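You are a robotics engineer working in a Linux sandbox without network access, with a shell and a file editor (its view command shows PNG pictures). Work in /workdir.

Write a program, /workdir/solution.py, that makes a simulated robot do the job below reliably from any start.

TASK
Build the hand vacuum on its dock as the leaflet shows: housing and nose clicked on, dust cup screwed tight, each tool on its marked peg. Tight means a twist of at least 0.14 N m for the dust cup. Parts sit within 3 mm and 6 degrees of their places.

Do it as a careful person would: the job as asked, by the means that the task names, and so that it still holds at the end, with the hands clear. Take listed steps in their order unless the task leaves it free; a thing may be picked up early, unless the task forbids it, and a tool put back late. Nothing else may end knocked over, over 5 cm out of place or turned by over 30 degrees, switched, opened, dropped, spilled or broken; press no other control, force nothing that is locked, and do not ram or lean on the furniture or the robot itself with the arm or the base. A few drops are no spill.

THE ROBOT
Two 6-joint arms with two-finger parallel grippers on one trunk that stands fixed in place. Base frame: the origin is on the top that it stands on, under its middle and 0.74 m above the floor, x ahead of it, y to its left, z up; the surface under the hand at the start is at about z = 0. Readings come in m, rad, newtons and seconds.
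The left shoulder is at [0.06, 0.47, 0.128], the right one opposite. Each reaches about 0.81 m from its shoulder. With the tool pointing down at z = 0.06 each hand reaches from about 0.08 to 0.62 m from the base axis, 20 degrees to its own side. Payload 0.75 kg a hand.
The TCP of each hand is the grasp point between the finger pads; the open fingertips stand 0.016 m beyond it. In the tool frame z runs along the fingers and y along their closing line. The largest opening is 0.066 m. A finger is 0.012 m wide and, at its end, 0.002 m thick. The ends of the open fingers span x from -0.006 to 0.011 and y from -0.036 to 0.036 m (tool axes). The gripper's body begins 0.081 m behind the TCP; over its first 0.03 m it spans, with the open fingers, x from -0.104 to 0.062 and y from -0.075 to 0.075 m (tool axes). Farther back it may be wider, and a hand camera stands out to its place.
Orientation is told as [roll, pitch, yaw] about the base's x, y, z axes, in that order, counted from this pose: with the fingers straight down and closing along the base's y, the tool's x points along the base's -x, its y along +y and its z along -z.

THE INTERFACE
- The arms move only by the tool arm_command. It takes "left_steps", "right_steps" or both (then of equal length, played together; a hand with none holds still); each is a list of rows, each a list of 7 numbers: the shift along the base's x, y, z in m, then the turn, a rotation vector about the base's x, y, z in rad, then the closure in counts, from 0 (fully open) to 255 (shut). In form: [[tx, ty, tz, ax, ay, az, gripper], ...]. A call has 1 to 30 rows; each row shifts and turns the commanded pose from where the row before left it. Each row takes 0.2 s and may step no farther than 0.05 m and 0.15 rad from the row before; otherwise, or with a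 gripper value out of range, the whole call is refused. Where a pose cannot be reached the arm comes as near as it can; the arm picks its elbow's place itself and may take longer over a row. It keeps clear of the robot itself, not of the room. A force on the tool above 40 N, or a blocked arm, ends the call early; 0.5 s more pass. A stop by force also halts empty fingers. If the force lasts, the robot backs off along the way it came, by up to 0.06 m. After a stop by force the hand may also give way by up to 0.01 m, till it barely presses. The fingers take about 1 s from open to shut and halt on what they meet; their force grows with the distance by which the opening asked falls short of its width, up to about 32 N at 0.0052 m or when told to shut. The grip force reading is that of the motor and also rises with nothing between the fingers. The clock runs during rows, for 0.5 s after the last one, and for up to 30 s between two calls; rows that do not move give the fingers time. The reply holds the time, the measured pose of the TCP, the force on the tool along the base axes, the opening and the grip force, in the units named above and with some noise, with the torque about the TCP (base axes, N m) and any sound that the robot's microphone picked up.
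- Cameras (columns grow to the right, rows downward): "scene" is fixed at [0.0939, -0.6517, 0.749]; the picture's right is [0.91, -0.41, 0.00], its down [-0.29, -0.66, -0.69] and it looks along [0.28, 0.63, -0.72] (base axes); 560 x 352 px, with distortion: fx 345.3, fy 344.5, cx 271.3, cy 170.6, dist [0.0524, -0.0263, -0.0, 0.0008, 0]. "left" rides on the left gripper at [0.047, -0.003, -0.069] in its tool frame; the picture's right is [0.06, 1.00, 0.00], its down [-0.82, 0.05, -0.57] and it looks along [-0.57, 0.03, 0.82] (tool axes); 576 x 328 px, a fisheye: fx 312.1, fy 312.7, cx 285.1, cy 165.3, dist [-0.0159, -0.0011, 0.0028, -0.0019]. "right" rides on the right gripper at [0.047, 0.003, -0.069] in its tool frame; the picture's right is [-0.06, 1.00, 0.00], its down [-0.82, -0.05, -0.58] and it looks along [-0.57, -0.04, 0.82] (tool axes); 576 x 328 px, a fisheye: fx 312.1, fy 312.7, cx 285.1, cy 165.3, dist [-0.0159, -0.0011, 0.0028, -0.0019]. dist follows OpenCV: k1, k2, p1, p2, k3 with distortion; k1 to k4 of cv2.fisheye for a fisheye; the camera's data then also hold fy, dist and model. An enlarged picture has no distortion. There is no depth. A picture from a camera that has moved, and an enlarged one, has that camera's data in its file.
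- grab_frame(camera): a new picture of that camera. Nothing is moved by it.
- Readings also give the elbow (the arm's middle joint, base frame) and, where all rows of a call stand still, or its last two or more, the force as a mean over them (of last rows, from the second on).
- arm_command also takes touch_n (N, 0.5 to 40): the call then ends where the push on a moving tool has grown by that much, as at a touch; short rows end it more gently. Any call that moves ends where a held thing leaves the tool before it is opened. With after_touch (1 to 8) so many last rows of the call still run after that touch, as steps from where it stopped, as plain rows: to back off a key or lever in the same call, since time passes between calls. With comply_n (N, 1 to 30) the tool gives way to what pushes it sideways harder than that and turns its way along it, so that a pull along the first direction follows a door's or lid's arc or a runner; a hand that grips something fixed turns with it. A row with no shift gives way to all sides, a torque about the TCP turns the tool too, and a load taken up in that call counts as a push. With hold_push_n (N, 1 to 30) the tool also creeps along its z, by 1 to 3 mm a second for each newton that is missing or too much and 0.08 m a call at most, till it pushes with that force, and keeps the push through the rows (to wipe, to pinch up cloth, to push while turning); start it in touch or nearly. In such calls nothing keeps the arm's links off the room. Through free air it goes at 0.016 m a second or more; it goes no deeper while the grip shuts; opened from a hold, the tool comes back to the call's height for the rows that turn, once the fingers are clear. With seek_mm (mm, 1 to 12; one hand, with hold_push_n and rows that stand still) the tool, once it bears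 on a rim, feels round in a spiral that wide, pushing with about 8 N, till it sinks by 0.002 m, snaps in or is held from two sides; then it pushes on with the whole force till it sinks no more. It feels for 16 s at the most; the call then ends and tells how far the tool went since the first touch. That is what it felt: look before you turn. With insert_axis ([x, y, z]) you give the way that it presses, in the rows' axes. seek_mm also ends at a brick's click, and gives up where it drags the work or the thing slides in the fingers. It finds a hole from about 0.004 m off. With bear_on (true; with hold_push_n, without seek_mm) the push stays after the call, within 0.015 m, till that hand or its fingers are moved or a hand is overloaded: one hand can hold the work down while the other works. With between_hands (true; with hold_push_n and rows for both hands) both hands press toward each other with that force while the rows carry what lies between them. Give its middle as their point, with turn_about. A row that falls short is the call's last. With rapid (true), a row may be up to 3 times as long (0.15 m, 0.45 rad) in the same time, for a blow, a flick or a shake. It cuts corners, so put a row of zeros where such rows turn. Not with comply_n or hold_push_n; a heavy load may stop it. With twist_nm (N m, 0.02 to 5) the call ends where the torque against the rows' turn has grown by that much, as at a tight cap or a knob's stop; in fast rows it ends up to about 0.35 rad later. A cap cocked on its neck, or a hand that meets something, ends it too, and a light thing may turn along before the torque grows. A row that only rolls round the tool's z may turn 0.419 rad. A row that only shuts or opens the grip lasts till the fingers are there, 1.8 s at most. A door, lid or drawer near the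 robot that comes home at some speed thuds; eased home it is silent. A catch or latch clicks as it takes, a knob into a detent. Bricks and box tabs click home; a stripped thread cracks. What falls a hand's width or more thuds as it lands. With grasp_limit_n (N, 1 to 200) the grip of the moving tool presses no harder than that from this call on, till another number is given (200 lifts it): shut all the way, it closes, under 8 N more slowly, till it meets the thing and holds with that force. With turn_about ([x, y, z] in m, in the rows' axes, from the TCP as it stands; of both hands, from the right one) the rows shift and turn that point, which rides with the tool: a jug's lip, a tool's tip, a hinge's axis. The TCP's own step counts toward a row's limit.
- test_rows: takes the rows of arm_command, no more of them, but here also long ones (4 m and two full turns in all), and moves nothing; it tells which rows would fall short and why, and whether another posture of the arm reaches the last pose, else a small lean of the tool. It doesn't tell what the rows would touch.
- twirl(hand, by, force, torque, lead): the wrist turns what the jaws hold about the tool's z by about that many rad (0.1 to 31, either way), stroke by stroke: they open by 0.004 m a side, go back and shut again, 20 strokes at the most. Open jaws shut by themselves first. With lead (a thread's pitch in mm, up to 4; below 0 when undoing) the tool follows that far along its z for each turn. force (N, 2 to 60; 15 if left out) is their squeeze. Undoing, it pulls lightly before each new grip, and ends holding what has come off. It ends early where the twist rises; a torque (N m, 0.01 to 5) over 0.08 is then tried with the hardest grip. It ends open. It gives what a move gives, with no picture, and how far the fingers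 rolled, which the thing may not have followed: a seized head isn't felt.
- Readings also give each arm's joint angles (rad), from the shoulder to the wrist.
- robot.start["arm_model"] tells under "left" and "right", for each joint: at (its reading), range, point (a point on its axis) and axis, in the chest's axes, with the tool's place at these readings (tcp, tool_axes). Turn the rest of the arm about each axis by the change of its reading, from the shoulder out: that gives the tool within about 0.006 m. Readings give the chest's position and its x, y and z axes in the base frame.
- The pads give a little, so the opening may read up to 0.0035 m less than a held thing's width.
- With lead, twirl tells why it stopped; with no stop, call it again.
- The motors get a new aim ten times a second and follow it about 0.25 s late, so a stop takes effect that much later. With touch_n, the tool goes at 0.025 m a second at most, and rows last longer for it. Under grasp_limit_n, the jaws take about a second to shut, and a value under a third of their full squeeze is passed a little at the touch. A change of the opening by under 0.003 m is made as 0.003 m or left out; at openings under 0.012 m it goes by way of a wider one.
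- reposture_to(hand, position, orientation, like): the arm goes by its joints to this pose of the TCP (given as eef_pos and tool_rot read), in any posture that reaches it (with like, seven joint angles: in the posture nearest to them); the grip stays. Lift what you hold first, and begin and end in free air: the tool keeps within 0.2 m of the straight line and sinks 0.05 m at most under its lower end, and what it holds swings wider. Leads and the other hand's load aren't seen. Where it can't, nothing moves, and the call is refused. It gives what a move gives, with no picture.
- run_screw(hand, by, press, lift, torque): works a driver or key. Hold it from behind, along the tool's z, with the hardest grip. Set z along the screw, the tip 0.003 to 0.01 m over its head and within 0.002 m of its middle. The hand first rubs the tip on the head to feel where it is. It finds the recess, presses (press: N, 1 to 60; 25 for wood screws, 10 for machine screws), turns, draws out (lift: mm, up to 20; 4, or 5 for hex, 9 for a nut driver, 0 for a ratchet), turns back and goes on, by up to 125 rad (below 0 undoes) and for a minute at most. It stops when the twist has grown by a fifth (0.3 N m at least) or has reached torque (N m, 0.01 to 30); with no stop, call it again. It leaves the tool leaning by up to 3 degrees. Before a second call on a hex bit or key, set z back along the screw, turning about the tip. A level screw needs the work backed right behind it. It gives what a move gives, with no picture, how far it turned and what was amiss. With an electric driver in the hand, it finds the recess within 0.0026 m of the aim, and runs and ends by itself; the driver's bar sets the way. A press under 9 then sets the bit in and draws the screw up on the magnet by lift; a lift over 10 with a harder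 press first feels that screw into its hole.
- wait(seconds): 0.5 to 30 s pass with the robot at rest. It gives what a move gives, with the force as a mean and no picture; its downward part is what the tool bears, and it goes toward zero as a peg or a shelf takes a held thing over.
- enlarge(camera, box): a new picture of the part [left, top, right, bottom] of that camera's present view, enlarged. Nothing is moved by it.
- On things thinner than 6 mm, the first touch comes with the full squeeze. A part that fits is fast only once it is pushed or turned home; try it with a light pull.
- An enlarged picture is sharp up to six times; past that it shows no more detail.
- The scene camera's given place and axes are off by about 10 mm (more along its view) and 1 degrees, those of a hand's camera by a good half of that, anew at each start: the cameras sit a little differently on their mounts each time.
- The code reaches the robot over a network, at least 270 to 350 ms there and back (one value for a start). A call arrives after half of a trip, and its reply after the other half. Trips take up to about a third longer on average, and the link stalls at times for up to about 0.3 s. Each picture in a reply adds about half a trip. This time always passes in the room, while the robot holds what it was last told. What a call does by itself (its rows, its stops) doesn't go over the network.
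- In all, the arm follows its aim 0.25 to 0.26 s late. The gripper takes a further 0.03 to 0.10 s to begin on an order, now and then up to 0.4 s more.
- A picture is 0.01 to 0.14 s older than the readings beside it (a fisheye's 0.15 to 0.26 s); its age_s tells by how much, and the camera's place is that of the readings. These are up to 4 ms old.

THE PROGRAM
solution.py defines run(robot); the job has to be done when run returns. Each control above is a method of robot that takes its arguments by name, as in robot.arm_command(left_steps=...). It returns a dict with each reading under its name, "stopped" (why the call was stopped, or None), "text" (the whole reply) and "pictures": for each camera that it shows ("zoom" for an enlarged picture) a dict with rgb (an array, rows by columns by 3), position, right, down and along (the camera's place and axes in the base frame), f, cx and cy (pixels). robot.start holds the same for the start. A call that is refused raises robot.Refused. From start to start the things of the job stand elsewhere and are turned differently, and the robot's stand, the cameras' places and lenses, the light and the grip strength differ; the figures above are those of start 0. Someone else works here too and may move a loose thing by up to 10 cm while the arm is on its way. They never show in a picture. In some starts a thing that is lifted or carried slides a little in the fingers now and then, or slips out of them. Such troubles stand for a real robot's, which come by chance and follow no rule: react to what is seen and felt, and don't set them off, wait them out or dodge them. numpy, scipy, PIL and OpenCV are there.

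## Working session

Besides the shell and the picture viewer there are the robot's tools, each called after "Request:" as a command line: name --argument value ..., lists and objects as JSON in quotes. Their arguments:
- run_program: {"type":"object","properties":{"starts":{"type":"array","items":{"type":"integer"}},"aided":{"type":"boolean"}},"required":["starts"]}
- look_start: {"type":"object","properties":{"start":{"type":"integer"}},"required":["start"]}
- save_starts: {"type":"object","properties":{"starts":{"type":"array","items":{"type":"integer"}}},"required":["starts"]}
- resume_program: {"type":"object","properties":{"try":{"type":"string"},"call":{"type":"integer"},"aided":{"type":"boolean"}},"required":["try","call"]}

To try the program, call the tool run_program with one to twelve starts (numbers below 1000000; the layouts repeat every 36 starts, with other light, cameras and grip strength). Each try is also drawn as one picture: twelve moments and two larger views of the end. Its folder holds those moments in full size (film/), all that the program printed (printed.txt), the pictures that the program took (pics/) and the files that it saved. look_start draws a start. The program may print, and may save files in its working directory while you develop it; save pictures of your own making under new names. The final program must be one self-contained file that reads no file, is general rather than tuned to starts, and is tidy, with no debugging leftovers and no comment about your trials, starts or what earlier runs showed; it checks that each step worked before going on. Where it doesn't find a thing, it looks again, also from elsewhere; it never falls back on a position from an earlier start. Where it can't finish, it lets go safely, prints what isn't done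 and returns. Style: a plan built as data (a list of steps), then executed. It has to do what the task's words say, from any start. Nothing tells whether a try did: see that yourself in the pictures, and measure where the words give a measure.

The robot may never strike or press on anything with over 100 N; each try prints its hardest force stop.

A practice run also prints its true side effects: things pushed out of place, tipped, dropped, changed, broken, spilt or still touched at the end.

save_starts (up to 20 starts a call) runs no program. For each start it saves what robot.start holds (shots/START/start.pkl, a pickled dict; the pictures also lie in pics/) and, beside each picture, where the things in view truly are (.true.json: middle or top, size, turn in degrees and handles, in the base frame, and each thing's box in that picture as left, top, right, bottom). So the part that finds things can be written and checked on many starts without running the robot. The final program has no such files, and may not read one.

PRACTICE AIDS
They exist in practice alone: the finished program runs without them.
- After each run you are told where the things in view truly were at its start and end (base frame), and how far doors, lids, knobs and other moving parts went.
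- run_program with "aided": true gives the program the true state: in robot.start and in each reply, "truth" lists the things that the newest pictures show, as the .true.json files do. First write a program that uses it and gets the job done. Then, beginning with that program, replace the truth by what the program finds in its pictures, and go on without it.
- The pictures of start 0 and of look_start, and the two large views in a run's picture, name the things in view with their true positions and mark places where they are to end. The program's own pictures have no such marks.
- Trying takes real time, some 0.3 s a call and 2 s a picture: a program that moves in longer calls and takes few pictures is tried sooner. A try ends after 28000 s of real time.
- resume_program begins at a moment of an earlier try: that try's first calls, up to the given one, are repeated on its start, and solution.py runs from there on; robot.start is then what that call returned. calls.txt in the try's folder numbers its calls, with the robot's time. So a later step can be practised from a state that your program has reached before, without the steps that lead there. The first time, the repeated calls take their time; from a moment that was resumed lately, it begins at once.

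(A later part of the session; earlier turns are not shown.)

```bash
cd /workdir && cat src/h_grips.py src/i_eyes.py
```

```text
# ---------------------------------------------------------------- choosing grips

# Where a part may be held: at what height, how wide it is there, how far toward the
# fingertips its axis lies, and for the flat nozzles from what side (degrees).
BANDS = {
    'battery handle': [(30, 50, 3), (44, 50, 3)],
    'fan motor': [(35.5, 41, 8), (15, 36, 7)],
    'motor housing': [(22, 50, 3), (34, 50, 3)],
    'foam filter': [(16, 37, 8)],
    'pleated filter': [(27, 29, 7)],
    'mesh shroud': [(26, 43, 4), (38, 43, 4)],
    'dust cup': [(36, 50, 3), (50, 50, 3), (62, 50, 3)],
    'nose cone': [(33, 19, 9)],
    'slot nozzle': [(18, 26, 8), (32, 25.5, 6), (52, 24, 5, 0), (46, 21, 6, 90)],
    'dusting brush': [(18, 26, 8), (36, 34, 6)],
    'wide nozzle': [(18, 26, 8), (36, 23, 6, 90), (57, 56.4, 5, 0)],
}
LEDGES = {'motor housing': (48, 44), 'nose cone': (22, 19)}  # height, and the width above it
RUN_UP = 50 * MM  # straight way of the fingers to a grip and away from it
LIFT = 40 * MM
Grips = namedtuple('Grips', 'poses widths openings tilts')
Grip = namedtuple('Grip', 'pose width opening')


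def backed(tools, distance):
    return shifted(tools, -distance * tools[..., :3, 2])


def spun(place, shape):
    """The poses that the shape's symmetry makes alike."""
    return place @ pose(axes=about(2, np.arange(0, 360, 10 if shape.round else 180) * DEG))


@cache
def grips(name):
    """Kinds of grip on a part. Each has several tool poses, which its symmetry makes alike."""
    shape, kinds = PARTS[name], []
    alike = np.arange(0, 360, 15 if shape.round else 180)
    for height, width, depth, *side in BANDS[name]:
        sides = side or np.arange(0, alike[1], 15)
        for tilt, heading in grid(np.arange(-165, 181, 15), sides):
            axes = pointing((heading + alike) * DEG, tilt * DEG)
            tools = pose((height * UP - axes @ (3, 0, depth)) * MM, axes)
            way = backed(tools[:1], np.linspace(0, RUN_UP, 9)[:, None])
            palm = shape.distance(carry(tools[0], PALM_BALLS[:, :3])) - PALM_BALLS[:, 3]
            shut = shape.distance(carry(tools[0], finger_points(width * MM)))
            openings = [opening for opening in np.minimum(np.arange(12, 30, 4) + width, 66) * MM
                        if shape.distance(carry(way, finger_points(opening))).min() > 4.4 * MM]
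            if palm.min() > 4 * MM and shut.min() > -1.2 * MM and openings:
                kinds.append((tools, width * MM, openings[0], tilt * DEG))
    return Grips(*map(np.array, zip(*kinds)))


def pressing_grips(name):
    """Kinds of grip that have the lowest corner of each fingertip just over the part's ledge."""
    height, width = LEDGES[name]
    tilts = np.array([15, 25, 35, 45, 55]) * DEG
    axes = np.array([pointing(np.arange(24) * np.pi / 12, tilt) for tilt in tilts])
    tools = pose(((height + 2.5) * UP - axes @ (8, 0, 15.5)) * MM, axes)
    return Grips(tools, np.full(len(tilts), width * MM), np.full(len(tilts), (width + 16) * MM), tilts)


def grip_of(kinds, kind, alike):
    return Grip(kinds.poses[kind, alike], kinds.widths[kind], kinds.openings[kind])


def strain(q):
    """How near a posture is to a stretched elbow, a straight wrist or a joint's stop."""
    stops = np.minimum(q - LOWEST, HIGHEST - q)
    return (np.maximum(1 - stops / (0.3, 0.3, 0.75, 0.3, 0.35, 0.9), 0) ** 2) @ (1, 1, 1.5, 1, 1, 1)


def hardship(cell, arm, thing, tools, openings, rise):
    """What it costs to hold the thing with each of the tool poses, to lift it and to let it go."""
    stations = np.stack([tools, backed(tools, RUN_UP / 2), backed(tools, RUN_UP),
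                         shifted(tools, UP * rise / 2), shifted(tools, UP * rise)], 1)
    q = inverse(arm.side, stations)
    good = reachable(q).all(1) & (abs(q - q[:, :1]).max((1, 2)) < 0.9)
    costs = cell.whim(len(tools))
    for k in range(5 if rise else 3):
        if good.any():
            room = cell.clearance(arm, q[good, k], openings[good], NOTHING, [thing.name], not arm.other.grips)
            costs[good] += np.maximum(1 - room / (12 * MM), 0) ** 2 * (1.5 if k == 0 else 0.6)
            good[good] = room > 1.5 * MM
    slant = abs(tools[:, 2, 1])
    return np.where(good, costs + strain(q).max(1) + 2 * slant ** 2, np.inf)


def grip_costs(cell, arm, thing, kinds, rise=LIFT, among=None):
    """The cost of each kind of grip and each of its poses on the thing."""
    costs = np.full(kinds.poses.shape[:2], np.inf)
    among = np.ones(len(costs), bool) if among is None else among
    tools = thing.pose @ kinds.poses[among].reshape(-1, 4, 4)
    openings = np.repeat(kinds.openings[among], costs.shape[1])
    costs[among] = hardship(cell, arm, thing, tools, openings, rise).reshape(-1, costs.shape[1])
    return costs


def easiest_grip(cell, arms, thing, kinds, liking):
    """The arm and the grip that cost least on a thing which stays where it is."""
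    costs = np.array([grip_costs(cell, arm, thing, kinds, 0, np.isfinite(liking)) + liking[:, None] for arm in arms])
    if not np.isfinite(costs.min()):
        raise NoWay(f'no grip on the {thing.name}')
    k, kind, alike = np.unravel_index(costs.argmin(), costs.shape)
    log('  grip', thing.name, arms[k].name, round(kinds.tilts[kind] / DEG), costs.min().round(2))  #DEV
    return arms[k], grip_of(kinds, kind, alike)


def free_spots(cell, thing, count=6):
    """Level spots, well apart, with much room round them."""
    board, others = cell.things['board'], cell.obstacles([thing.name, 'board'])
    spots = grid(np.arange(0.2, 0.5, 0.02), np.arange(-0.4, 0.41, 0.02), [0.025])
    spots = spots[ground(spots[:, None] + level_grid(0.04, 0.04, 0.04), [board]).all(1)]
    room = np.min([other.shape.distance(local(other.pose, spots)) for other in others], 0)
    worth, chosen = np.minimum(room, 0.075) - 0.06 * norm(spots - thing.centre), []
    worth[room < thing.shape.radius + 8 * MM] = -np.inf
    while len(chosen) < count and np.isfinite(worth).any():
        chosen.append(spots[np.argmax(worth)])
        worth[norm(spots - chosen[-1]) < 0.11] = -np.inf
    return chosen


def resting_places(cell, thing):
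    """Free places where the part may stand, then those where it may lie, each with its bother."""
    standing = [about(2, spin) for spin in np.arange(1 if thing.shape.round else 4) * np.pi / 4]
    lying = [about(2, k * np.pi / 3) @ about(1, LYING[thing.name] * DEG) for k in range(6)]
    for bother, ways in ((1.5, standing), (4, lying)):
        for spot, axes in itertools.product(free_spots(cell, thing), ways):
            yield bother, resting(thing.name, axes, spot, [cell.things['board']])


Move = namedtuple('Move', 'cost arm grip place')  # no place: straight into the assembly


def plan_move(cell, thing, seat, rise):
    """The next grip on a part, and where to set it down first if no grip suits its seat as well."""
    kinds = grips(thing.name)
    upright = abs(kinds.tilts) < 95 * DEG
    liking = 0.6 * ((abs(kinds.tilts) - 35 * DEG) / (50 * DEG)) ** 2 + 0.3 * (kinds.tilts < 0)
    now = {arm: grip_costs(cell, arm, thing, kinds) for arm in cell.arms}
    last = {arm: grip_costs(cell, arm, thing.at(seat), kinds, rise, upright).min(1) + liking for arm in cell.arms}

    def cheapest(there, place=None, more=0):
        totals = {arm: now[arm].min(1) + there[arm] for arm in cell.arms}
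        arm = min(totals, key=lambda arm: totals[arm].min())
        kind = totals[arm].argmin()
        return Move(totals[arm][kind] + more, arm, grip_of(kinds, kind, now[arm][kind].argmin()), place)

    best = cheapest(last)
    for bother, down in resting_places(cell, thing):
        if best.cost < bother + 0.7:
            break
        there = {arm: grip_costs(cell, arm, down, kinds, among=np.isfinite(now[arm].min(1)) | np.isfinite(last[arm])).min(1)
                 for arm in cell.arms}
        onward = min(min((there[arm] + last[arm]).min() for arm in cell.arms), 20 + 10 * norm(down.centre - seat[:3, 3]))
        best = min(best, cheapest(there, down.pose, bother + onward), key=lambda move: move.cost)
    if not np.isfinite(best.cost):
        raise NoWay(f'no grip on the {thing.name}')
    return best


def plan_stroke(cell, arm, thing):
    """The grip that turns an upright part farthest clockwise with ease, and the angle of that turn."""
    kinds = grips(thing.name)
    costs = grip_costs(cell, arm, thing, kinds, 0, (kinds.tilts > -1e-3) & (kinds.tilts < 70 * DEG))
    q = inverse(arm.side, thing.pose @ kinds.poses)
    worst, strokes = costs, []
    for count in range(1, 9):
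        jump = abs(np.roll(q, count, 1) - np.roll(q, count - 1, 1)).max(2)
        worst = np.where(jump < 0.6, np.maximum(worst, np.roll(costs, count, 1)), np.inf)
        totals = worst + 4 / count + 0.5 * kinds.tilts[:, None]
        strokes.append((totals.min(), count, *np.unravel_index(totals.argmin(), totals.shape)))
    cost, count, kind, alike = min(strokes)
    if not np.isfinite(cost):
        raise NoWay(f'no way to turn the {thing.name}')
    log('  stroke', arm.name, 'tilt', round(kinds.tilts[kind] / DEG), 'by', count * 15, 'cost', cost.round(2), q[kind, alike], q[kind, alike - count])  #DEV
    return grip_of(kinds, kind, alike), count * 15 * DEG


# ---------------------------------------------------------------- looking

SWEEP = [(0.47, 0.33), (0.33, 0.45), (0.2, 0.33), (0.36, 0.2), (0.18, 0.1), (0.34, 0.0)]
STEEP, FLAT = np.arange(0.6, 1.5, 0.12), np.arange(0.3, 1.0, 0.15)  # elevations of a camera
NEAR, HIGH = (0.19, 0.23, 0.28, 0.34), (0.42, 0.46, 0.38, 0.34, 0.3)  # its distances, the best first


class Eyes:
    """Keeps what the cell knows of the things up to date."""

    def __init__(self, cell):
        self.cell, self.things = cell, cell.things

    def others(self, *but):
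        """The things that may hide another."""
        return self.cell.obstacles(['board', 'unknown', *but])

    def sight(self, arm, point, half, distances, elevations, liking, things=()):
        """A picture of the point from where little hides the things. `liking` prices each line of sight."""
        q, choices = self.cell.viewpoints(arm, point, distances, elevations)
        eyes = (forward(arm.side, q) @ arm.mount)[:, :3, 3]
        costs = (liking(unit(point - eyes)) + 5 * abs(choices[:, 2] - distances[0]) + 0.4 * strain(q)
                 + 0.3 * norm((q - arm.joints) * LEVERS) + self.cell.whim(len(q)))
        order = np.argsort(costs)[:20]
        if things:
            spots = np.vstack([carry(thing.pose, thing.shape.corners) for thing in things])
            spots = spots[norm(spots - point) < half]
            blockers = self.others(*(thing.name for thing in things)) + [arm.other.outline()] * arm.other.grips
            costs[order] += [3 * hidden(spots, eye, blockers).mean() for eye in eyes[order]]
        for k in sorted(order, key=costs.__getitem__)[:5]:
            with suppress(NoWay):
                self.cell.travel(arm, q[k])
                return arm.picture(point, half)
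        raise NoWay(f'the {arm.name} camera gets no view')

    def two_sights(self, point, half, distances, elevations, liking=lambda rays: 0, things=()):
        """Pictures of the point from two different sides."""
        arm = self.cell.nearer_arm(point)
        first = self.sight(arm, point, half, distances, elevations, liking, things)

        def elsewhere(rays):
            return liking(rays) + 5 * np.maximum(rays @ unit(point - first.eye) - 0.65, 0)

        return [first, self.sight(arm, point, half, distances, elevations, elsewhere, things)]

    def sweep(self, arm, elevation=1.25):
        """Pictures of the arm's half of the table."""
        views = []
        for x, y in SWEEP:
            point = np.array([x, y * arm.side, 0.02])
            ahead = pointing(np.arctan2(*(point - shoulder(arm.side))[1::-1]), np.pi / 2 - elevation)[:, 2]
            with suppress(NoWay):
                views.append(self.sight(arm, point, None, HIGH, STEEP, lambda rays: 1.5 * norm(rays - ahead)))
                keep('raw', views[-1])  #DEV
        return views

    def survey(self):
        """Calibrates the arms, and finds the board, the leaflet, the dock and the parts."""
        cell, views, dock = self.cell, [], None
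        for arm in cell.arms:
            arm.reset_aim()
            cell.park(arm)
        calibration = Calibration(cell)
        for arm in cell.arms:
            views += self.sweep(arm, 1.25 - 0.15 * (cell.setbacks % 3))
            if not dock:
                view, dock = find_dock(views[::-1])
                calibration.add(view, dock, dock.pose)
            calibration.look_round(arm, dock)
        cell.park(cell.arms[-1])
        for view in views:
            view.recalibrate()
        board = find_upright(views, 'board', BOARD, (0.33, 0, 0), 0.06, 0.14)
        leaflet = find_upright(views, 'leaflet', LEAFLET, board.pose[:3, 3] + (0.28, 0, 0), 0.06, 0.14)
        self.things.clear()
        self.things.update(board=board, dock=dock, leaflet=leaflet)
        guesses = find_parts(views, list(PARTS), self.others(), [board])
        self.things.update({guess.thing.name: guess.thing for guess in guesses})
        log('found', [(g.thing.name[:4], round(float(g.share), 2)) for g in guesses]); dev.check(self.things)  #DEV
        return [guess.thing.name for guess in guesses if guess.share > 0.4]

    def close_up(self, name, loose):
        """Finds out from two sides exactly how a part lies. Tells whether it is there at all."""
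        thing, known, floors = self.things[name], self.others(name), self.cell.floors
        spot, axis = np.r_[thing.centre[:2], TABLE[0, 2]], thing.pose[:3, 2]
        try:
            views = self.two_sights(thing.centre, 0.075, NEAR, STEEP, things=[thing],
                                    liking=lambda rays: abs(rays[:, 2] + 0.8) + 0.8 * abs(abs(rays @ axis) - 0.65))
        finally:
            del self.things[name]
        guesses = [refine(views, thing, flat=False), *explain(views, spot, [name], known, floors)]
        if ranked(guesses)[0].share < 0.45:
            guesses += explain(views, spot, [other for other in loose if other != name], known, floors)
        log('look', name, [(g.thing.name[:4], int(g.evidence), round(float(g.share), 2), int(lean(g.thing.pose) / DEG)) for g in ranked(guesses)[:6]])  #DEV
        thing, _, share = ranked(guesses)[0]
        scores = fit(views, [thing], [spread(2, 2, 3, 5)], known, reaches=(8, 6, 4, 3, 2, 1.5))
        for view in views: keep('look ' + name, view, [thing], known)  #DEV
        log('  fit', scores.round(2), thing.centre, round(lean(thing.pose) / DEG, 1))  #DEV
        if share > (0.3 if thing.name == name else 0.5) and scores.min() > MET:
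            if thing.name == 'foam filter' and lean(thing.pose) > 120 * DEG:
                thing.pose = thing.pose @ pose(2 * thing.shape.middle, about(0, np.pi))
            self.things[thing.name] = thing
        return name in self.things

    def find(self, name, loose):
        """Finds a loose part exactly: where it was, else round there, else anywhere on the table."""
        last, wrong = self.things.get(name), []
        if last and self.close_up(name, loose):
            return self.things[name]
        for elevation in [None] * bool(last) + [1.25, 0.9]:
            if elevation:
                views = [view for arm in self.cell.arms for view in self.sweep(arm, elevation)]
            else:
                views = self.two_sights(np.r_[last.centre[:2], 0.02], 0.22, HIGH[2:], STEEP[3:])
                for view in views: keep('round', view)  #DEV
            for _ in range(2):
                found = find_parts(views, [name], self.others() + wrong, self.cell.floors)
                log('search', name, elevation, [(g.thing.centre, g.share) for g in found])  #DEV
                if not found:
                    break
                self.things[name] = found[0].thing
                wrong.append(found[0].thing)
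                if self.close_up(name, loose):
                    return self.things[name]
        raise Trouble(f'the {name} is nowhere to be seen')

    def find_dock(self, built):
        """Finds the dock anew, and takes what is built on it to have gone along."""
        dock, others = self.things['dock'], self.others('dock')
        for distances in (HIGH[3:], HIGH):
            views = self.two_sights(dock.centre, 0.55 * distances[0], distances, STEEP[2:])
            seen = dock.at(dock.pose)
            if locate(views[1], seen, spread(3, 1.5, 0.5, 1.5), others) < WELL_MET:
                _, seen = find_dock(views)
                others = self.others('dock', *built)
            seen.pose = pose((*seen.pose[:2, 3], dock.pose[2, 3]), about(2, yaw(seen.pose)))
            search(views, seen, spread(3, 1.5, 0.3, 1.5), others)
            scores = fit(views, [seen], [spread(3, 1.5, 0.3, 1.5)], others)
            log('dock again', scores.round(2), (gap(seen.pose, dock.pose) * np.repeat([1e3, 1 / DEG], 3)).round(1))  #DEV
            for view in views: keep('dock again', view, [seen], others)  #DEV
            if scores.min() > MET:
                shift = level(seen.pose) @ invert(dock.pose)
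                for name in ('dock', *built):
                    self.things[name].pose = shift @ self.things[name].pose
                return
        raise Trouble('the dock is not to be seen')

    def look_in_hand(self, arm):
        """Measures how the part sits in the fingers."""
        part, view = arm.load, arm.picture()
        score = locate(view, part, spread(2.5, 2.5, 4, 2), self.others())
        log('  in hand', round(score, 2), 'moved', (gap(invert(arm.pose) @ part.pose, invert(arm.grasp), part.shape.middle) * np.repeat([1e3, 1 / DEG], 3)).round(1), 'width', arm.opening)  #DEV
        keep('hand ' + part.name, view, [part], self.others())  #DEV
        if score < MET:
            raise Unseen(f'the {part.name} is not in the fingers as it was taken')
        arm.grasp = invert(part.pose) @ arm.pose
        return view

    def compare(self, own, side, part, base, others):
        """Fits a part and its base to two pictures. The first has the say on where the part is."""
        seen, unsure, priors = part.at(part.pose), spread(2, 1.5, 0.5, 0.7), [part.pose, base.pose]
        locate(side, seen, unsure, [base, *others], scales=(1, 1.5, 3))
        side.pose = shifted(side.pose, part.centre - seen.centre)
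        for scale in (1, 1.5, 3):
            part.pose, base.pose = priors
            search([own, side], base, scale * unsure, [part, *others])
            scores = fit([own, side], [part, base], [spread(1, 1, 1.5, 1.5), scale * unsure], others, priors=priors)
            log('  compare', scores.round(2).tolist(), 'base moved', ((base.pose - priors[1])[:3, 3] * 1e3).round(1), 'lean', round(lean(base.pose) / DEG, 1))  #DEV
            if scores[:, 1].min() > MET:
                break
        keep('own ' + part.name, own, [part, base], others); keep('side ' + part.name, side, [part, base], others)  #DEV
        if scores[:, 1].min() < MET:
            raise Unseen(f'the {part.name} or its place is not where it should be seen')
```

```bash
cd /workdir && cat src/b_shapes.py; cat dev/hooks.py dev/exp_a.py dev/build.py tmp/ed.py
```

```text
# ---------------------------------------------------------------- shapes
# A shape tells, in its own frame, which edges an eye sees (as points and tangents),
# which points it hides from an eye, and how far points are from it.

PAINTS = {  # ranges of brightness, red over green, green over blue (logarithms, 0 is the board), roughness
    'plain': [(-0.68, 1.5), (-0.15, 0.15), (-0.2, 0.15)],
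    'mesh': [(-0.9, 1.5), (-0.05, 0.05), (-0.12, 0.06), (0.31, 9)],
    'dark': [(-9, -0.52), (-0.2, 0.15), (-0.2, 0.15)],
    'white': [(0.1, 1.5), (-0.06, 0.04), (-0.1, 0.05)],
    'teal': [(-9, 0.3), (-9, -0.16), (-0.3, 0.1)],
    'yellow': [(-9, 0.4), (0.1, 0.48), (0.55, 9)],
    'orange': [(-9, 0.4), (0.42, 9), (0.1, 1.1)],
    'tan': [(-9, -0.2), (0.14, 0.55), (0.1, 0.6)]}
SOFTNESS = 0.15, 0.02, 0.04, 0.2  # of these ranges' ends
SPOT = 6 * MM


class Shape:
    def bound(self, corners):
        self.corners = corners
        self.middle = (corners.min(0) + corners.max(0)) / 2
        self.radius = norm(corners - self.middle).max()

    def sketch(self, eye):
        """A few edge points with tangents and weights, and a few spots with their paints."""
        points, tangents = self.edges(eye, self.radius / 11)
        return points, tangents, np.ones(len(points)), np.zeros((0, 3)), np.zeros(0, int)


def along_lines(lines, step):
    points, tangents = [np.zeros((0, 3))], [np.zeros((0, 3))]
    for a, b in lines:
        count = max(1, int(norm(b - a) / step + 0.5))
        points.append(a + np.outer((np.arange(count) + 0.5) / count, b - a))
        tangents.append(np.tile(unit(b - a), (count, 1)))
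    return np.vstack(points), np.vstack(tangents)


class Turned(Shape):
    """A body of revolution from rings (radius, height[, stretch along y]) round its section."""

    def __init__(self, rings, paints=()):
        self.paints, self.sketches = paints, {}
        self.rings = np.array([(*ring, 0)[:3] for ring in rings], float) * MM
        r, z, stretch = self.rings.T
        self.height, self.round = z.max(), not stretch.any()
        order = np.argsort(z)
        self.stretch = z[order], np.maximum.accumulate(stretch[order])
        section = np.zeros((int(self.height * 1e4) + 22, int(r.max() * 1e4) + 12), np.uint8)
        outline = np.c_[np.where(r > 0, r, -MM), z + MM] * 1e4
        cv2.fillPoly(section, [outline.round().astype(np.int32)], 1)
        self.solid = cv2.erode(section, np.ones((4, 4), np.uint8)) > 0
        filled = np.maximum.accumulate(section[:, ::-1], 1)[::5, ::-5]
        free = 1 - np.pad(filled, ((140, 140), (0, 140)))
        self.distances = (cv2.distanceTransform(free, cv2.DIST_L2, 5)
                          - cv2.distanceTransform(1 - free, cv2.DIST_L2, 5)) * 0.5 * MM
        self.bound(np.vstack([self.ring(k, np.arange(12) * np.pi / 6) for k in range(len(r))]))

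    def ring(self, k, angle):
        r, z, stretch = self.rings[k % len(self.rings)]
        sine = np.sin(angle)
        return np.stack([r * np.cos(angle), r * sine + stretch * np.sign(sine), z + 0 * angle], -1)

    def radial(self, x, y, z):
        return np.hypot(x, y if self.round else np.maximum(abs(y) - np.interp(z, *self.stretch), 0))

    def distance(self, points):
        x, y, z = np.moveaxis(points, -1, 0)
        rows, columns = self.distances.shape
        return self.distances[np.clip(z * 2e3 + 142.5, 0, rows - 1).astype(int),
                              np.minimum(self.radial(x, y, z) * 2e3, columns - 1).astype(int)]

    def hides(self, points, eye):
        ray, offset = unit(eye - points), self.middle - points
        ahead = (offset * ray).sum(1)
        half = np.sqrt(np.maximum(ahead ** 2 - norm(offset) ** 2 + self.radius ** 2, 0))
        hidden = (half > 0) & (ahead + half > 0)
        near, far = np.maximum(ahead - half, 0.3 * MM)[hidden], (ahead + half)[hidden]
        t = (near[:, None] + np.outer(far - near, np.linspace(0, 1, 90) ** 1.3)).astype(np.float32)
        points, ray = points[hidden].astype(np.float32), ray[hidden].astype(np.float32)
        hidden[hidden] = self.fills(*(points[:, k, None] + t * ray[:, k, None] for k in range(3))).any(1)
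        return hidden

    def fills(self, x, y, z):
        rows, columns = self.solid.shape
        return self.solid[np.clip(z * 1e4 + 10.5, 0, rows - 1).astype(int),
                          np.minimum(self.radial(x, y, z) * 1e4 + 0.5, columns - 1).astype(int)]

    def sketch(self, eye):
        sight = unit(eye - self.middle)
        heading = np.arctan2(sight[1], sight[0])
        key = round(np.arccos(sight[2]) / 0.12), 0 if self.round else round(heading / 0.2)
        if key not in self.sketches:
            axes = about(2, key[1] * 0.2) @ about(1, key[0] * 0.12)
            self.sketches[key] = *self.outline(axes), *self.painted_spots(axes)
        points, tangents, weights, spots, paints = self.sketches[key]
        R = about(2, -heading * self.round)
        return points @ R, tangents @ R, weights, spots @ R, paints

    def outline(self, axes):
        """Edges seen against the last of the axes. Those that run together share their weight."""
        points, tangents = self.edges(self.middle + 0.35 * axes[:, 2], SPOT)
        flat, runs = points @ axes[:, :2], tangents @ axes[:, :2]
        apart, ways = flat[:, None] - flat, unit(runs)
        along, across = (apart * ways).sum(2), (apart * ways[:, ::-1] * (1, -1)).sum(2)
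        crowd = np.exp(-np.pi * (along / SPOT) ** 2 - (across / (3 * MM)) ** 2) * (ways @ ways.T) ** 4
        return points, tangents, norm(runs) / np.maximum(crowd @ norm(runs), 1)

    def painted_spots(self, axes):
        across = np.arange(-self.radius, self.radius, SPOT)
        depths = np.outer(np.linspace(self.radius, -self.radius, 120), UP)
        rays = self.middle + (grid(across, across, [0])[:, None] + depths) @ axes.T
        hits = self.fills(*np.moveaxis(rays, -1, 0))
        spots = rays[hits.any(1), hits.argmax(1)[hits.any(1)]]
        paints = np.zeros(len(spots), int)
        for name, bottom, top, radius in self.paints:
            paints[(spots[:, 2] > bottom * MM) & (spots[:, 2] < top * MM)
                   & (self.radial(*spots.T) < radius * MM)] = list(PAINTS).index(name)
        return spots, paints

    def edges(self, eye, step):
        points, tangents, lines = [], [], []
        around = np.linspace(0, 2 * np.pi, 181)
        for k, (r, z, stretch) in enumerate(self.rings):
            if r == 0:
                continue
            count = 2 * max(4, int(np.pi * r / step))
            angle = (np.arange(count) + 0.5) * 2 * np.pi / count
            points.append(self.ring(k, angle))
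            tangents.append(np.c_[-np.sin(angle), np.cos(angle), 0 * angle])
            if stretch > step:
                lines += [np.array([(x, -stretch, z), (x, stretch, z)]) for x in (r, -r)]
            rise = self.rings[(k + 1) % len(self.rings)] - self.rings[k]
            if rise[1] > 0.5 * MM and r + rise[0] > 0:
                level = self.rings[k] + rise * (eye[2] - z) / rise[1]
                facing = (eye[0] * np.cos(around) + eye[1] * np.sin(around)
                          - level[0] - level[2] * abs(np.sin(around)))
                for j in np.flatnonzero(facing[:-1] * facing[1:] < 0):
                    limb = around[j] + around[1] * facing[j] / (facing[j] - facing[j + 1])
                    lines.append((self.ring(k, limb), self.ring(k + 1, limb)))
        straight = along_lines(lines, step)
        points, tangents = np.vstack(points + [straight[0]]), np.vstack(tangents + [straight[1]])
        seen = ~self.hides(points, eye)
        return points[seen], tangents[seen]


class Hull(Shape):
    """A convex body round some corners, with the straight edges that show on it."""

    def __init__(self, corners, lines=()):
        self.bound(np.array(corners, float) * MM)
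        self.planes = np.unique(ConvexHull(self.corners).equations.round(6), axis=0)
        self.lines = np.array(lines, float) * MM

    def distance(self, points):
        return (points @ self.planes[:, :3].T + self.planes[:, 3]).max(-1)

    def hides(self, points, eye):
        out = points @ self.planes[:, :3].T + self.planes[:, 3] + 0.5 * MM
        slope = (eye - points) @ self.planes[:, :3].T + 1e-12
        enter = np.where(slope < 0, -out / slope, 0).max(1, initial=0)
        return enter < np.where(slope > 0, -out / slope, 1).min(1, initial=1)

    def edges(self, eye, step):
        return along_lines(self.lines, step)


class Slab(Hull):
    """A box whose edges are rounded."""

    def __init__(self, length, width, bottom, top, rounding):
        super().__init__(grid((-length / 2, length / 2), (-width / 2, width / 2), (bottom, top)))
        self.rounding = rounding * MM
        self.core = self.corners.max(0) - self.middle - self.rounding

    def hides(self, points, eye):
        return super().hides(points + UP * self.rounding, eye)

    def edges(self, eye, step):
        lines = []
        for k, a, b, way in itertools.product(range(3), *[(1, -1)] * 3):
            run, signs = np.eye(3)[k], np.roll([0, a, b], k)
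            centre = self.middle + self.core * signs
            sight = (eye - centre) * (1 - run)
            sine = min(1, self.rounding / norm(sight))
            normal = sine * unit(sight) + way * np.sqrt(1 - sine ** 2) * np.cross(run, unit(sight))
            if (normal * signs).min() >= 0 and normal[2] > -0.5:
                lines.append(centre + self.rounding * normal + np.outer((-1, 1), run * self.core))
        return along_lines(lines, step)


class Group(Shape):
    """Shapes that belong together, each with its pose."""

    def __init__(self, members):
        self.members = members
        self.bound(np.vstack([carry(T, shape.corners) for shape, T in members]))

    def distance(self, points):
        return np.min([shape.distance(local(T, points)) for shape, T in self.members], 0)

    def hides(self, points, eye, but=None):
        hidden = np.zeros(len(points), bool)
        for k, (shape, T) in enumerate(self.members):
            if k != but:
                hidden |= shape.hides(local(T, points), local(T, eye))
        return hidden

    def edges(self, eye, step):
        points, tangents = [], []
        for k, (shape, T) in enumerate(self.members):
            own, runs = shape.edges(local(T, eye), step)
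            seen = ~self.hides(carry(T, own), eye, but=k)
            points.append(carry(T, own[seen]))
            tangents.append(runs[seen] @ T[:3, :3].T)
        return np.vstack(points), np.vstack(tangents)


class Squashed(Shape):
    """A soft shape, pinched to a share of its width along a line."""

    def __init__(self, shape, line, share):
        bulge = share ** -0.17
        self.map = bulge * np.eye(3) + (share - bulge) * np.outer(line, line)
        self.shape, self.back, self.round = shape, np.linalg.inv(self.map), shape.round
        self.bound(shape.corners @ self.map)

    def distance(self, points):
        return self.shape.distance(points @ self.back)

    def hides(self, points, eye):
        return self.shape.hides(points @ self.back, eye @ self.back)

    def edges(self, eye, step):
        points, tangents = self.shape.edges(eye @ self.back, step)
        return points @ self.map, unit(tangents @ self.map)


@dataclass(eq=False)
class Thing:
    name: str
    shape: Shape
    pose: np.ndarray

    @property
    def centre(self):
        return carry(self.pose, self.shape.middle)

    def at(self, where):
        return Thing(self.name, self.shape, where)


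# The gripper, in the tool frame. A finger's y counts from its inner face.
FINGER_LEVELS = [(16, -2, 10, 0, 2), (8, -5, 11, 0.5, 5), (0, -8, 12, 1, 9), (-10, -11, 14, 2, 13),
                 (-21, -15, 17, 3, 18), (-33, -20, 23, 4, 23), (-45, -24, 30, 5, 27),
                 (-58, -28, 28, 6, 29), (-76, -20, 20, 6, 29)]  # z, range of x, range of y
FINGER_POINTS = np.vstack([grid((x0, (x0 + x1) / 2, x1), (y0, y1), (z,))
                           for z, x0, x1, y0, y1 in FINGER_LEVELS])
FINGER = Hull(FINGER_POINTS, [[(8.7, 0, 15.1), (-0.4, -0.2, 14.7)],
                              [(-1.5, 0, 13.8), (-14.2, 3.6, -20.6)],
                              [(8.7, 1.8, 14.7), (15.6, 17.5, -20.3)]])
PALM = Group([(Hull(grid(*box)), pose()) for box in (
    [(-22, 25), (-77, 77), (-102, -77)], [(-42, 25), (-35, 35), (-230, -102)],
    [(-115, -42), (-25, 25), (-145, -100)])])
PALM_BALLS = np.vstack([grid((-8, 12), np.linspace(-64, 64, 7), (-90,), (16,)),
                        [(50, 0, -87, 17), (-88, 0, -122, 31), (-55, 0, -128, 20),
                         (-10, 0, -128, 40), (0, 0, -168, 42), (0, 0, -205, 42)]]) * MM
WIDEST = 66 * MM


def finger_points(opening):
    one = FINGER_POINTS * MM + np.multiply.outer(opening, (0, 0.5, 0))[..., None, :]
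    return np.concatenate([one, one * (1, -1, 1)], -2)


def fingers(opening):
    return Group([(FINGER, pose((0, way * opening / 2, 0), np.diag([1.0, way, 1.0])))
                  for way in (1, -1)])


# The dock: its origin is on the board, its x runs from the socket to the pegs.
SOCKET_AT = np.array([-65, 0, 16]) * MM
PEGS_AT = np.array([(2.15, 8, 16), (47.15, 8, 16), (92.15, 8, 16)]) * MM
SOCKET = Turned([(0, -2), (33, -0.1), (33, 16), (31, 18), (27.6, 18), (25.6, 16), (25.6, 0),
                 (14, 0), (12, 0), (6, 0), (4, 0), (0, 0)])
PEG = Turned([(0, -0.1), (9.5, -0.1), (9.5, 16), (7.5, 18), (0, 18)])
PLATE = Slab(240, 100, 1.5, 15.9, 4.85)
DOCK = Group([(PLATE, pose()), (SOCKET, pose(SOCKET_AT))] + [(PEG, pose(place)) for place in PEGS_AT])
BOARD_TOP = 12 * MM
BOARD = Slab(320, 780, 0, 12, 0.5)
CARD = [(48, 210, 265), (-96, 210, 3), (-96, -210, 3), (48, -210, 265)]
LEAFLET = Hull(CARD + [(96, 210, 0), (96, -210, 0)], list(zip(CARD, CARD[1:])))

# The parts stand on z = 0. Each has its rings, and paints from one height to another, out to a radius.
PARTS = {
    'battery handle': Turned(
        [(0, 0), (23, 0), (25, 2), (25, 58), (21.5, 58), (21.5, 68.8), (20.5, 70), (19.7, 70),
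         (18.5, 68.8), (18.5, 58), (0, 58)], [('teal', -1, 58, 99), ('dark', 58, 99, 99)]),
    'fan motor': Turned(
        [(0, 0), (16.5, 0), (18, 1.5), (18, 22), (18, 30.2), (20.5, 30.2), (20.5, 36), (18.5, 38), (0, 38)],
        [('tan', 22, 30, 99), ('dark', 30, 99, 99), ('plain', 30, 99, 12)]),
    'motor housing': Turned(
        [(23.2, 0), (25, 0), (25, 48), (22, 48), (22, 59), (19.3, 59), (19.3, 48), (5, 48), (5, 80),
         (3.3, 82), (0, 82), (0, 44), (22, 44), (22, 1.2)], [('dark', -1, 59, 99)]),
    'foam filter': Turned(
        [(6.5, 0), (17.4, 0), (18.6, 1.1), (18.6, 20.9), (17.4, 22), (5.5, 22), (5.5, 1.1)], [('yellow', -1, 99, 99)]),
    'pleated filter': Turned(
        [(7, 0), (16.5, 0), (16.5, 4), (15.9, 4), (13.9, 32), (14.5, 32), (14.5, 35), (13.5, 36), (0, 36),
         (0, 20), (5.5, 20), (5.5, 1.5)], [('orange', -1, 4, 99), ('orange', 32, 99, 99)]),
    'mesh shroud': Turned(
        [(20.6, 0), (21.4, 0), (21.4, 50), (19.4, 52), (0, 52), (0, 50), (19.4, 50), (19.4, 1.2)],
        [('mesh', 10, 42, 99), ('dark', 2, 51, 20)]),
    'dust cup': Turned(
        [(22.4, 0), (25, 0), (25, 11.8), (25, 72), (25, 75), (12, 75), (12, 85.8), (10.8, 87), (9, 87),
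         (9, 72), (22.4, 72)], [('teal', -1, 12, 99), ('teal', 72, 99, 99)]),
    'nose cone': Turned(
        [(12.8, 0), (24, 0), (24, 8), (20, 12.5), (9.5, 22), (9.5, 35.2), (8.7, 36), (7, 36), (7, 12.5),
         (12.1, 12.5), (12.1, 0.9)], [('white', -1, 99, 99)]),
    'slot nozzle': Turned(
        [(11, 0), (13, 0), (13, 24), (4.1, 85, 7.1), (2.4, 85, 7.1), (10, 24), (10, 1)], [('dark', -1, 99, 99)]),
    'dusting brush': Turned(
        [(11, 0), (13, 0), (13, 24), (17, 30), (17, 34), (16.2, 34), (17, 52), (10, 52), (10, 24), (10, 1)],
        [('dark', -1, 34, 99), ('tan', 34, 99, 99)]),
    'wide nozzle': Turned(
        [(11, 0), (13, 0), (13, 24), (6.2, 58, 22), (4.6, 58, 22), (10, 24), (10, 1)], [('dark', -1, 99, 99)]),
}
LYING = dict(zip(PARTS, (90, 87, 90, 90, 93, 90, 90, 116, 94, 87, 100)))  # degrees from upright
"""development hooks (stripped from the final program)"""
import os; os.environ['OPENBLAS_NUM_THREADS']='1'
import pickle,time,cv2,numpy as np,traceback,sys
np.set_printoptions(precision=4,suppress=True,linewidth=200)
PLAIN={'t','text','stopped','pictures','chest position','chest axes','truth'}
class Dev:
    n=0; t=0; k=0; truth=None; file=None; echo=False; cell=None; cp=None; stop_at=None; strokes=14; cps=0; troubles=0; most=99
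    def grip(s,stroke): return 20
    def call(s,cell,control,arguments,reply):
        s.n+=1; s.t=reply.get('t',s.t); s.cell=cell
        if reply.get('truth'): s.truth={t['name']:t for t in reply['truth']}
        extra={k:v for k,v in reply.items() if k not in PLAIN and not k.startswith(('left_','right_')) and 'joints allow' not in k and 'it has an f' not in k}
        if reply.get('stopped') or extra: log('  !!',control,reply.get('stopped'),str(extra)[:400])
        s.reply=reply
    def told(s,name):
        if s.truth and name in s.truth: log('      truth',s.truth[name])
    def trouble(s):
        log('   at',[(f.name,f.lineno) for f in traceback.extract_tb(sys.exc_info()[2])]); s.troubles+=1
        if s.troubles>s.most: raise SystemError('too many troubles')
    def ending(s):
        import resource; log('peak MB',resource.getrusage(resource.RUSAGE_SELF).ru_maxrss//1024)
        if sys.exc_info()[0]: log(traceback.format_exc())
    def check(s,things):
        import json,glob
        T={}
        for f in glob.glob('/workdir/shots/%d/pics/*.true.json'%(s.start()%36)):
            d=json.load(open(f)); d=d if isinstance(d,list) else d.get('things',d); T.update({t['name']:t for t in d})
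        o=[]
        for n,t in T.items():
            if n.split()[0] in ('hand','charging'): continue
            if n not in things: o.append(n+' MISSING'); continue
            c=things[n].shape.corners@things[n].pose[:3,:3].T+things[n].pose[:3,3]; e=np.linalg.norm((c.min(0)+c.max(0))/2-t['centre'])*1e3; a=np.degrees(np.arccos(np.clip(things[n].pose[2,2],-1,1)))-(t.get('tilt') or 0)
            if e>16 or (abs(a)>12 and 'foam' not in n): o.append('%s off %.0f mm %.0f deg'%(n,e,a))
        log('survey check',o)
    def checkpoint(s,job,step):
        tag=(step.action+' '+step.part).strip().replace(' ','_')
        if os.path.exists('cp_%s.pkl'%tag): s.cps+=1; tag+='_%d'%s.cps
        arms=[{k:(v.name if k=='load' and v else tuple(v) if k=='grip' and v else v) for k,v in a.__dict__.items() if k!='cell'} for a in job.cell.arms]
        pickle.dump(dict(call=s.n,done=[(d.action,d.part) for d in job.done],things={k:t.pose for k,t in job.things.items() if isinstance(k,str)},arms=arms,heard=job.cell.heard,setbacks=job.cell.setbacks),open('cp_%s.pkl'%tag,'wb')); log('checkpoint',tag,'call',s.n)
        if s.stop_at==(step.action,step.part): raise KeyboardInterrupt('planned stop') if 0 else SystemError('planned stop')
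    def restore(s,job,f,g):
        d=pickle.load(open(f,'rb')); shapes=dict(g['PARTS'],dock=g['DOCK'],board=g['BOARD'],leaflet=g['LEAFLET']); job.things.clear(); s.n=d['call']
        job.done=[p for p in g['PLAN'] if (p.action,p.part) in d.get('done',[])]; job.cell.heard=d.get('heard',''); job.cell.setbacks=d.get('setbacks',0)
        job.things.update({k:g['Thing'](k,shapes[k],p) for k,p in d['things'].items()})
        for a,v in zip(job.cell.arms,d['arms']): a.__dict__.update(v); a.load=job.things.get(a.load); a.grip=a.grip and g['Grip'](*a.grip)
    def resume(s,job,g):
        if s.cp: s.restore(job,s.cp,g)
    def start(s): return int(os.getcwd().split('start')[-1].split('_')[0])
dev=Dev()
def log(*a):
    if dev.echo: print(*a); return
    if dev.file is None: dev.file=open('log.txt','w')
    print('%4d %5.0f %4.0f'%(dev.n,dev.t,time.process_time()),*a,file=dev.file,flush=True)
def overlay(view,things,others=()):
    im=(255*(view.rgb[...,::-1]/255.)**0.7).astype(np.uint8).copy()
    for t in things:
        for u in view.trace(t,[*things,*others],spacing=8)[1]: cv2.circle(im,tuple(np.round(u*8).astype(int)),8,(0,0,255),-1,16,3)
    return im
def keep(tag,view,things=(),others=(),**more):
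    if dev.echo: return
    dev.k+=1; name='v%03d_%s'%(dev.k,tag.replace(' ','_'))
    cell=view.arm.cell
    d=dict(png=cv2.imencode('.jpg',view.rgb,[1,98,cv2.IMWRITE_JPEG_SAMPLING_FACTOR,cv2.IMWRITE_JPEG_SAMPLING_FACTOR_444])[1],f=view.focal,c=view.centre,pose=view.pose,arm=view.arm.name,readings=view.readings,hands=[(b.name,b.pose,b.shape.members[0][0].members[0][1][1,3]*2) for b in view.blockers],
           things={t.name:t.pose for t in things},world={k:t.pose for k,t in cell.things.items()},truth=dev.truth,call=dev.n,**more)
    pickle.dump(d,open(name+'.pkl','wb')); cv2.imwrite(name+'.jpg',overlay(view,list(things),others),[1,80]); log('    kept',name)

dev.stop_at = ('put', 'nose cone')
"""python3 dev/build.py [final | dev/exp_x.py]  -> solution.py (and dev/core.py for offline use)"""
import sys,glob,re
src=''.join(open(f).read() for f in sorted(glob.glob('/workdir/src/*.py')))
arg=sys.argv[1] if len(sys.argv)>1 else ''
devsrc="import os,sys; os.environ['OPENBLAS_NUM_THREADS']='1'; sys.path.insert(0,'/workdir/dev')\n"+src
open('/workdir/dev/core.py','w').write(devsrc)
if arg=='final': out=''.join(l for l in src.splitlines(True) if not l.rstrip().endswith('#DEV'))
elif arg=='core': sys.exit()
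else: out=devsrc+(open(arg).read() if arg else '')
open('/workdir/solution.py','w').write(out); compile(out,'solution.py','exec'); print(len(out.splitlines()),'lines')
def sub(f,a,b,n=1):
    f='/workdir/src/'+[x for x in __import__('os').listdir('/workdir/src') if x.startswith(f)][0]
    s=open(f).read(); assert s.count(a)>=1,(f,a); assert n==0 or s.count(a)==1,('many',f,a); open(f,'w').write(s.replace(a,b))
def between(f,a,b,new):
    f='/workdir/src/'+[x for x in __import__('os').listdir('/workdir/src') if x.startswith(f)][0]
    s=open(f).read(); i=s.index(a); j=s.index(b,i+1) if b else len(s); open(f,'w').write(s[:i]+new+s[j:])
```

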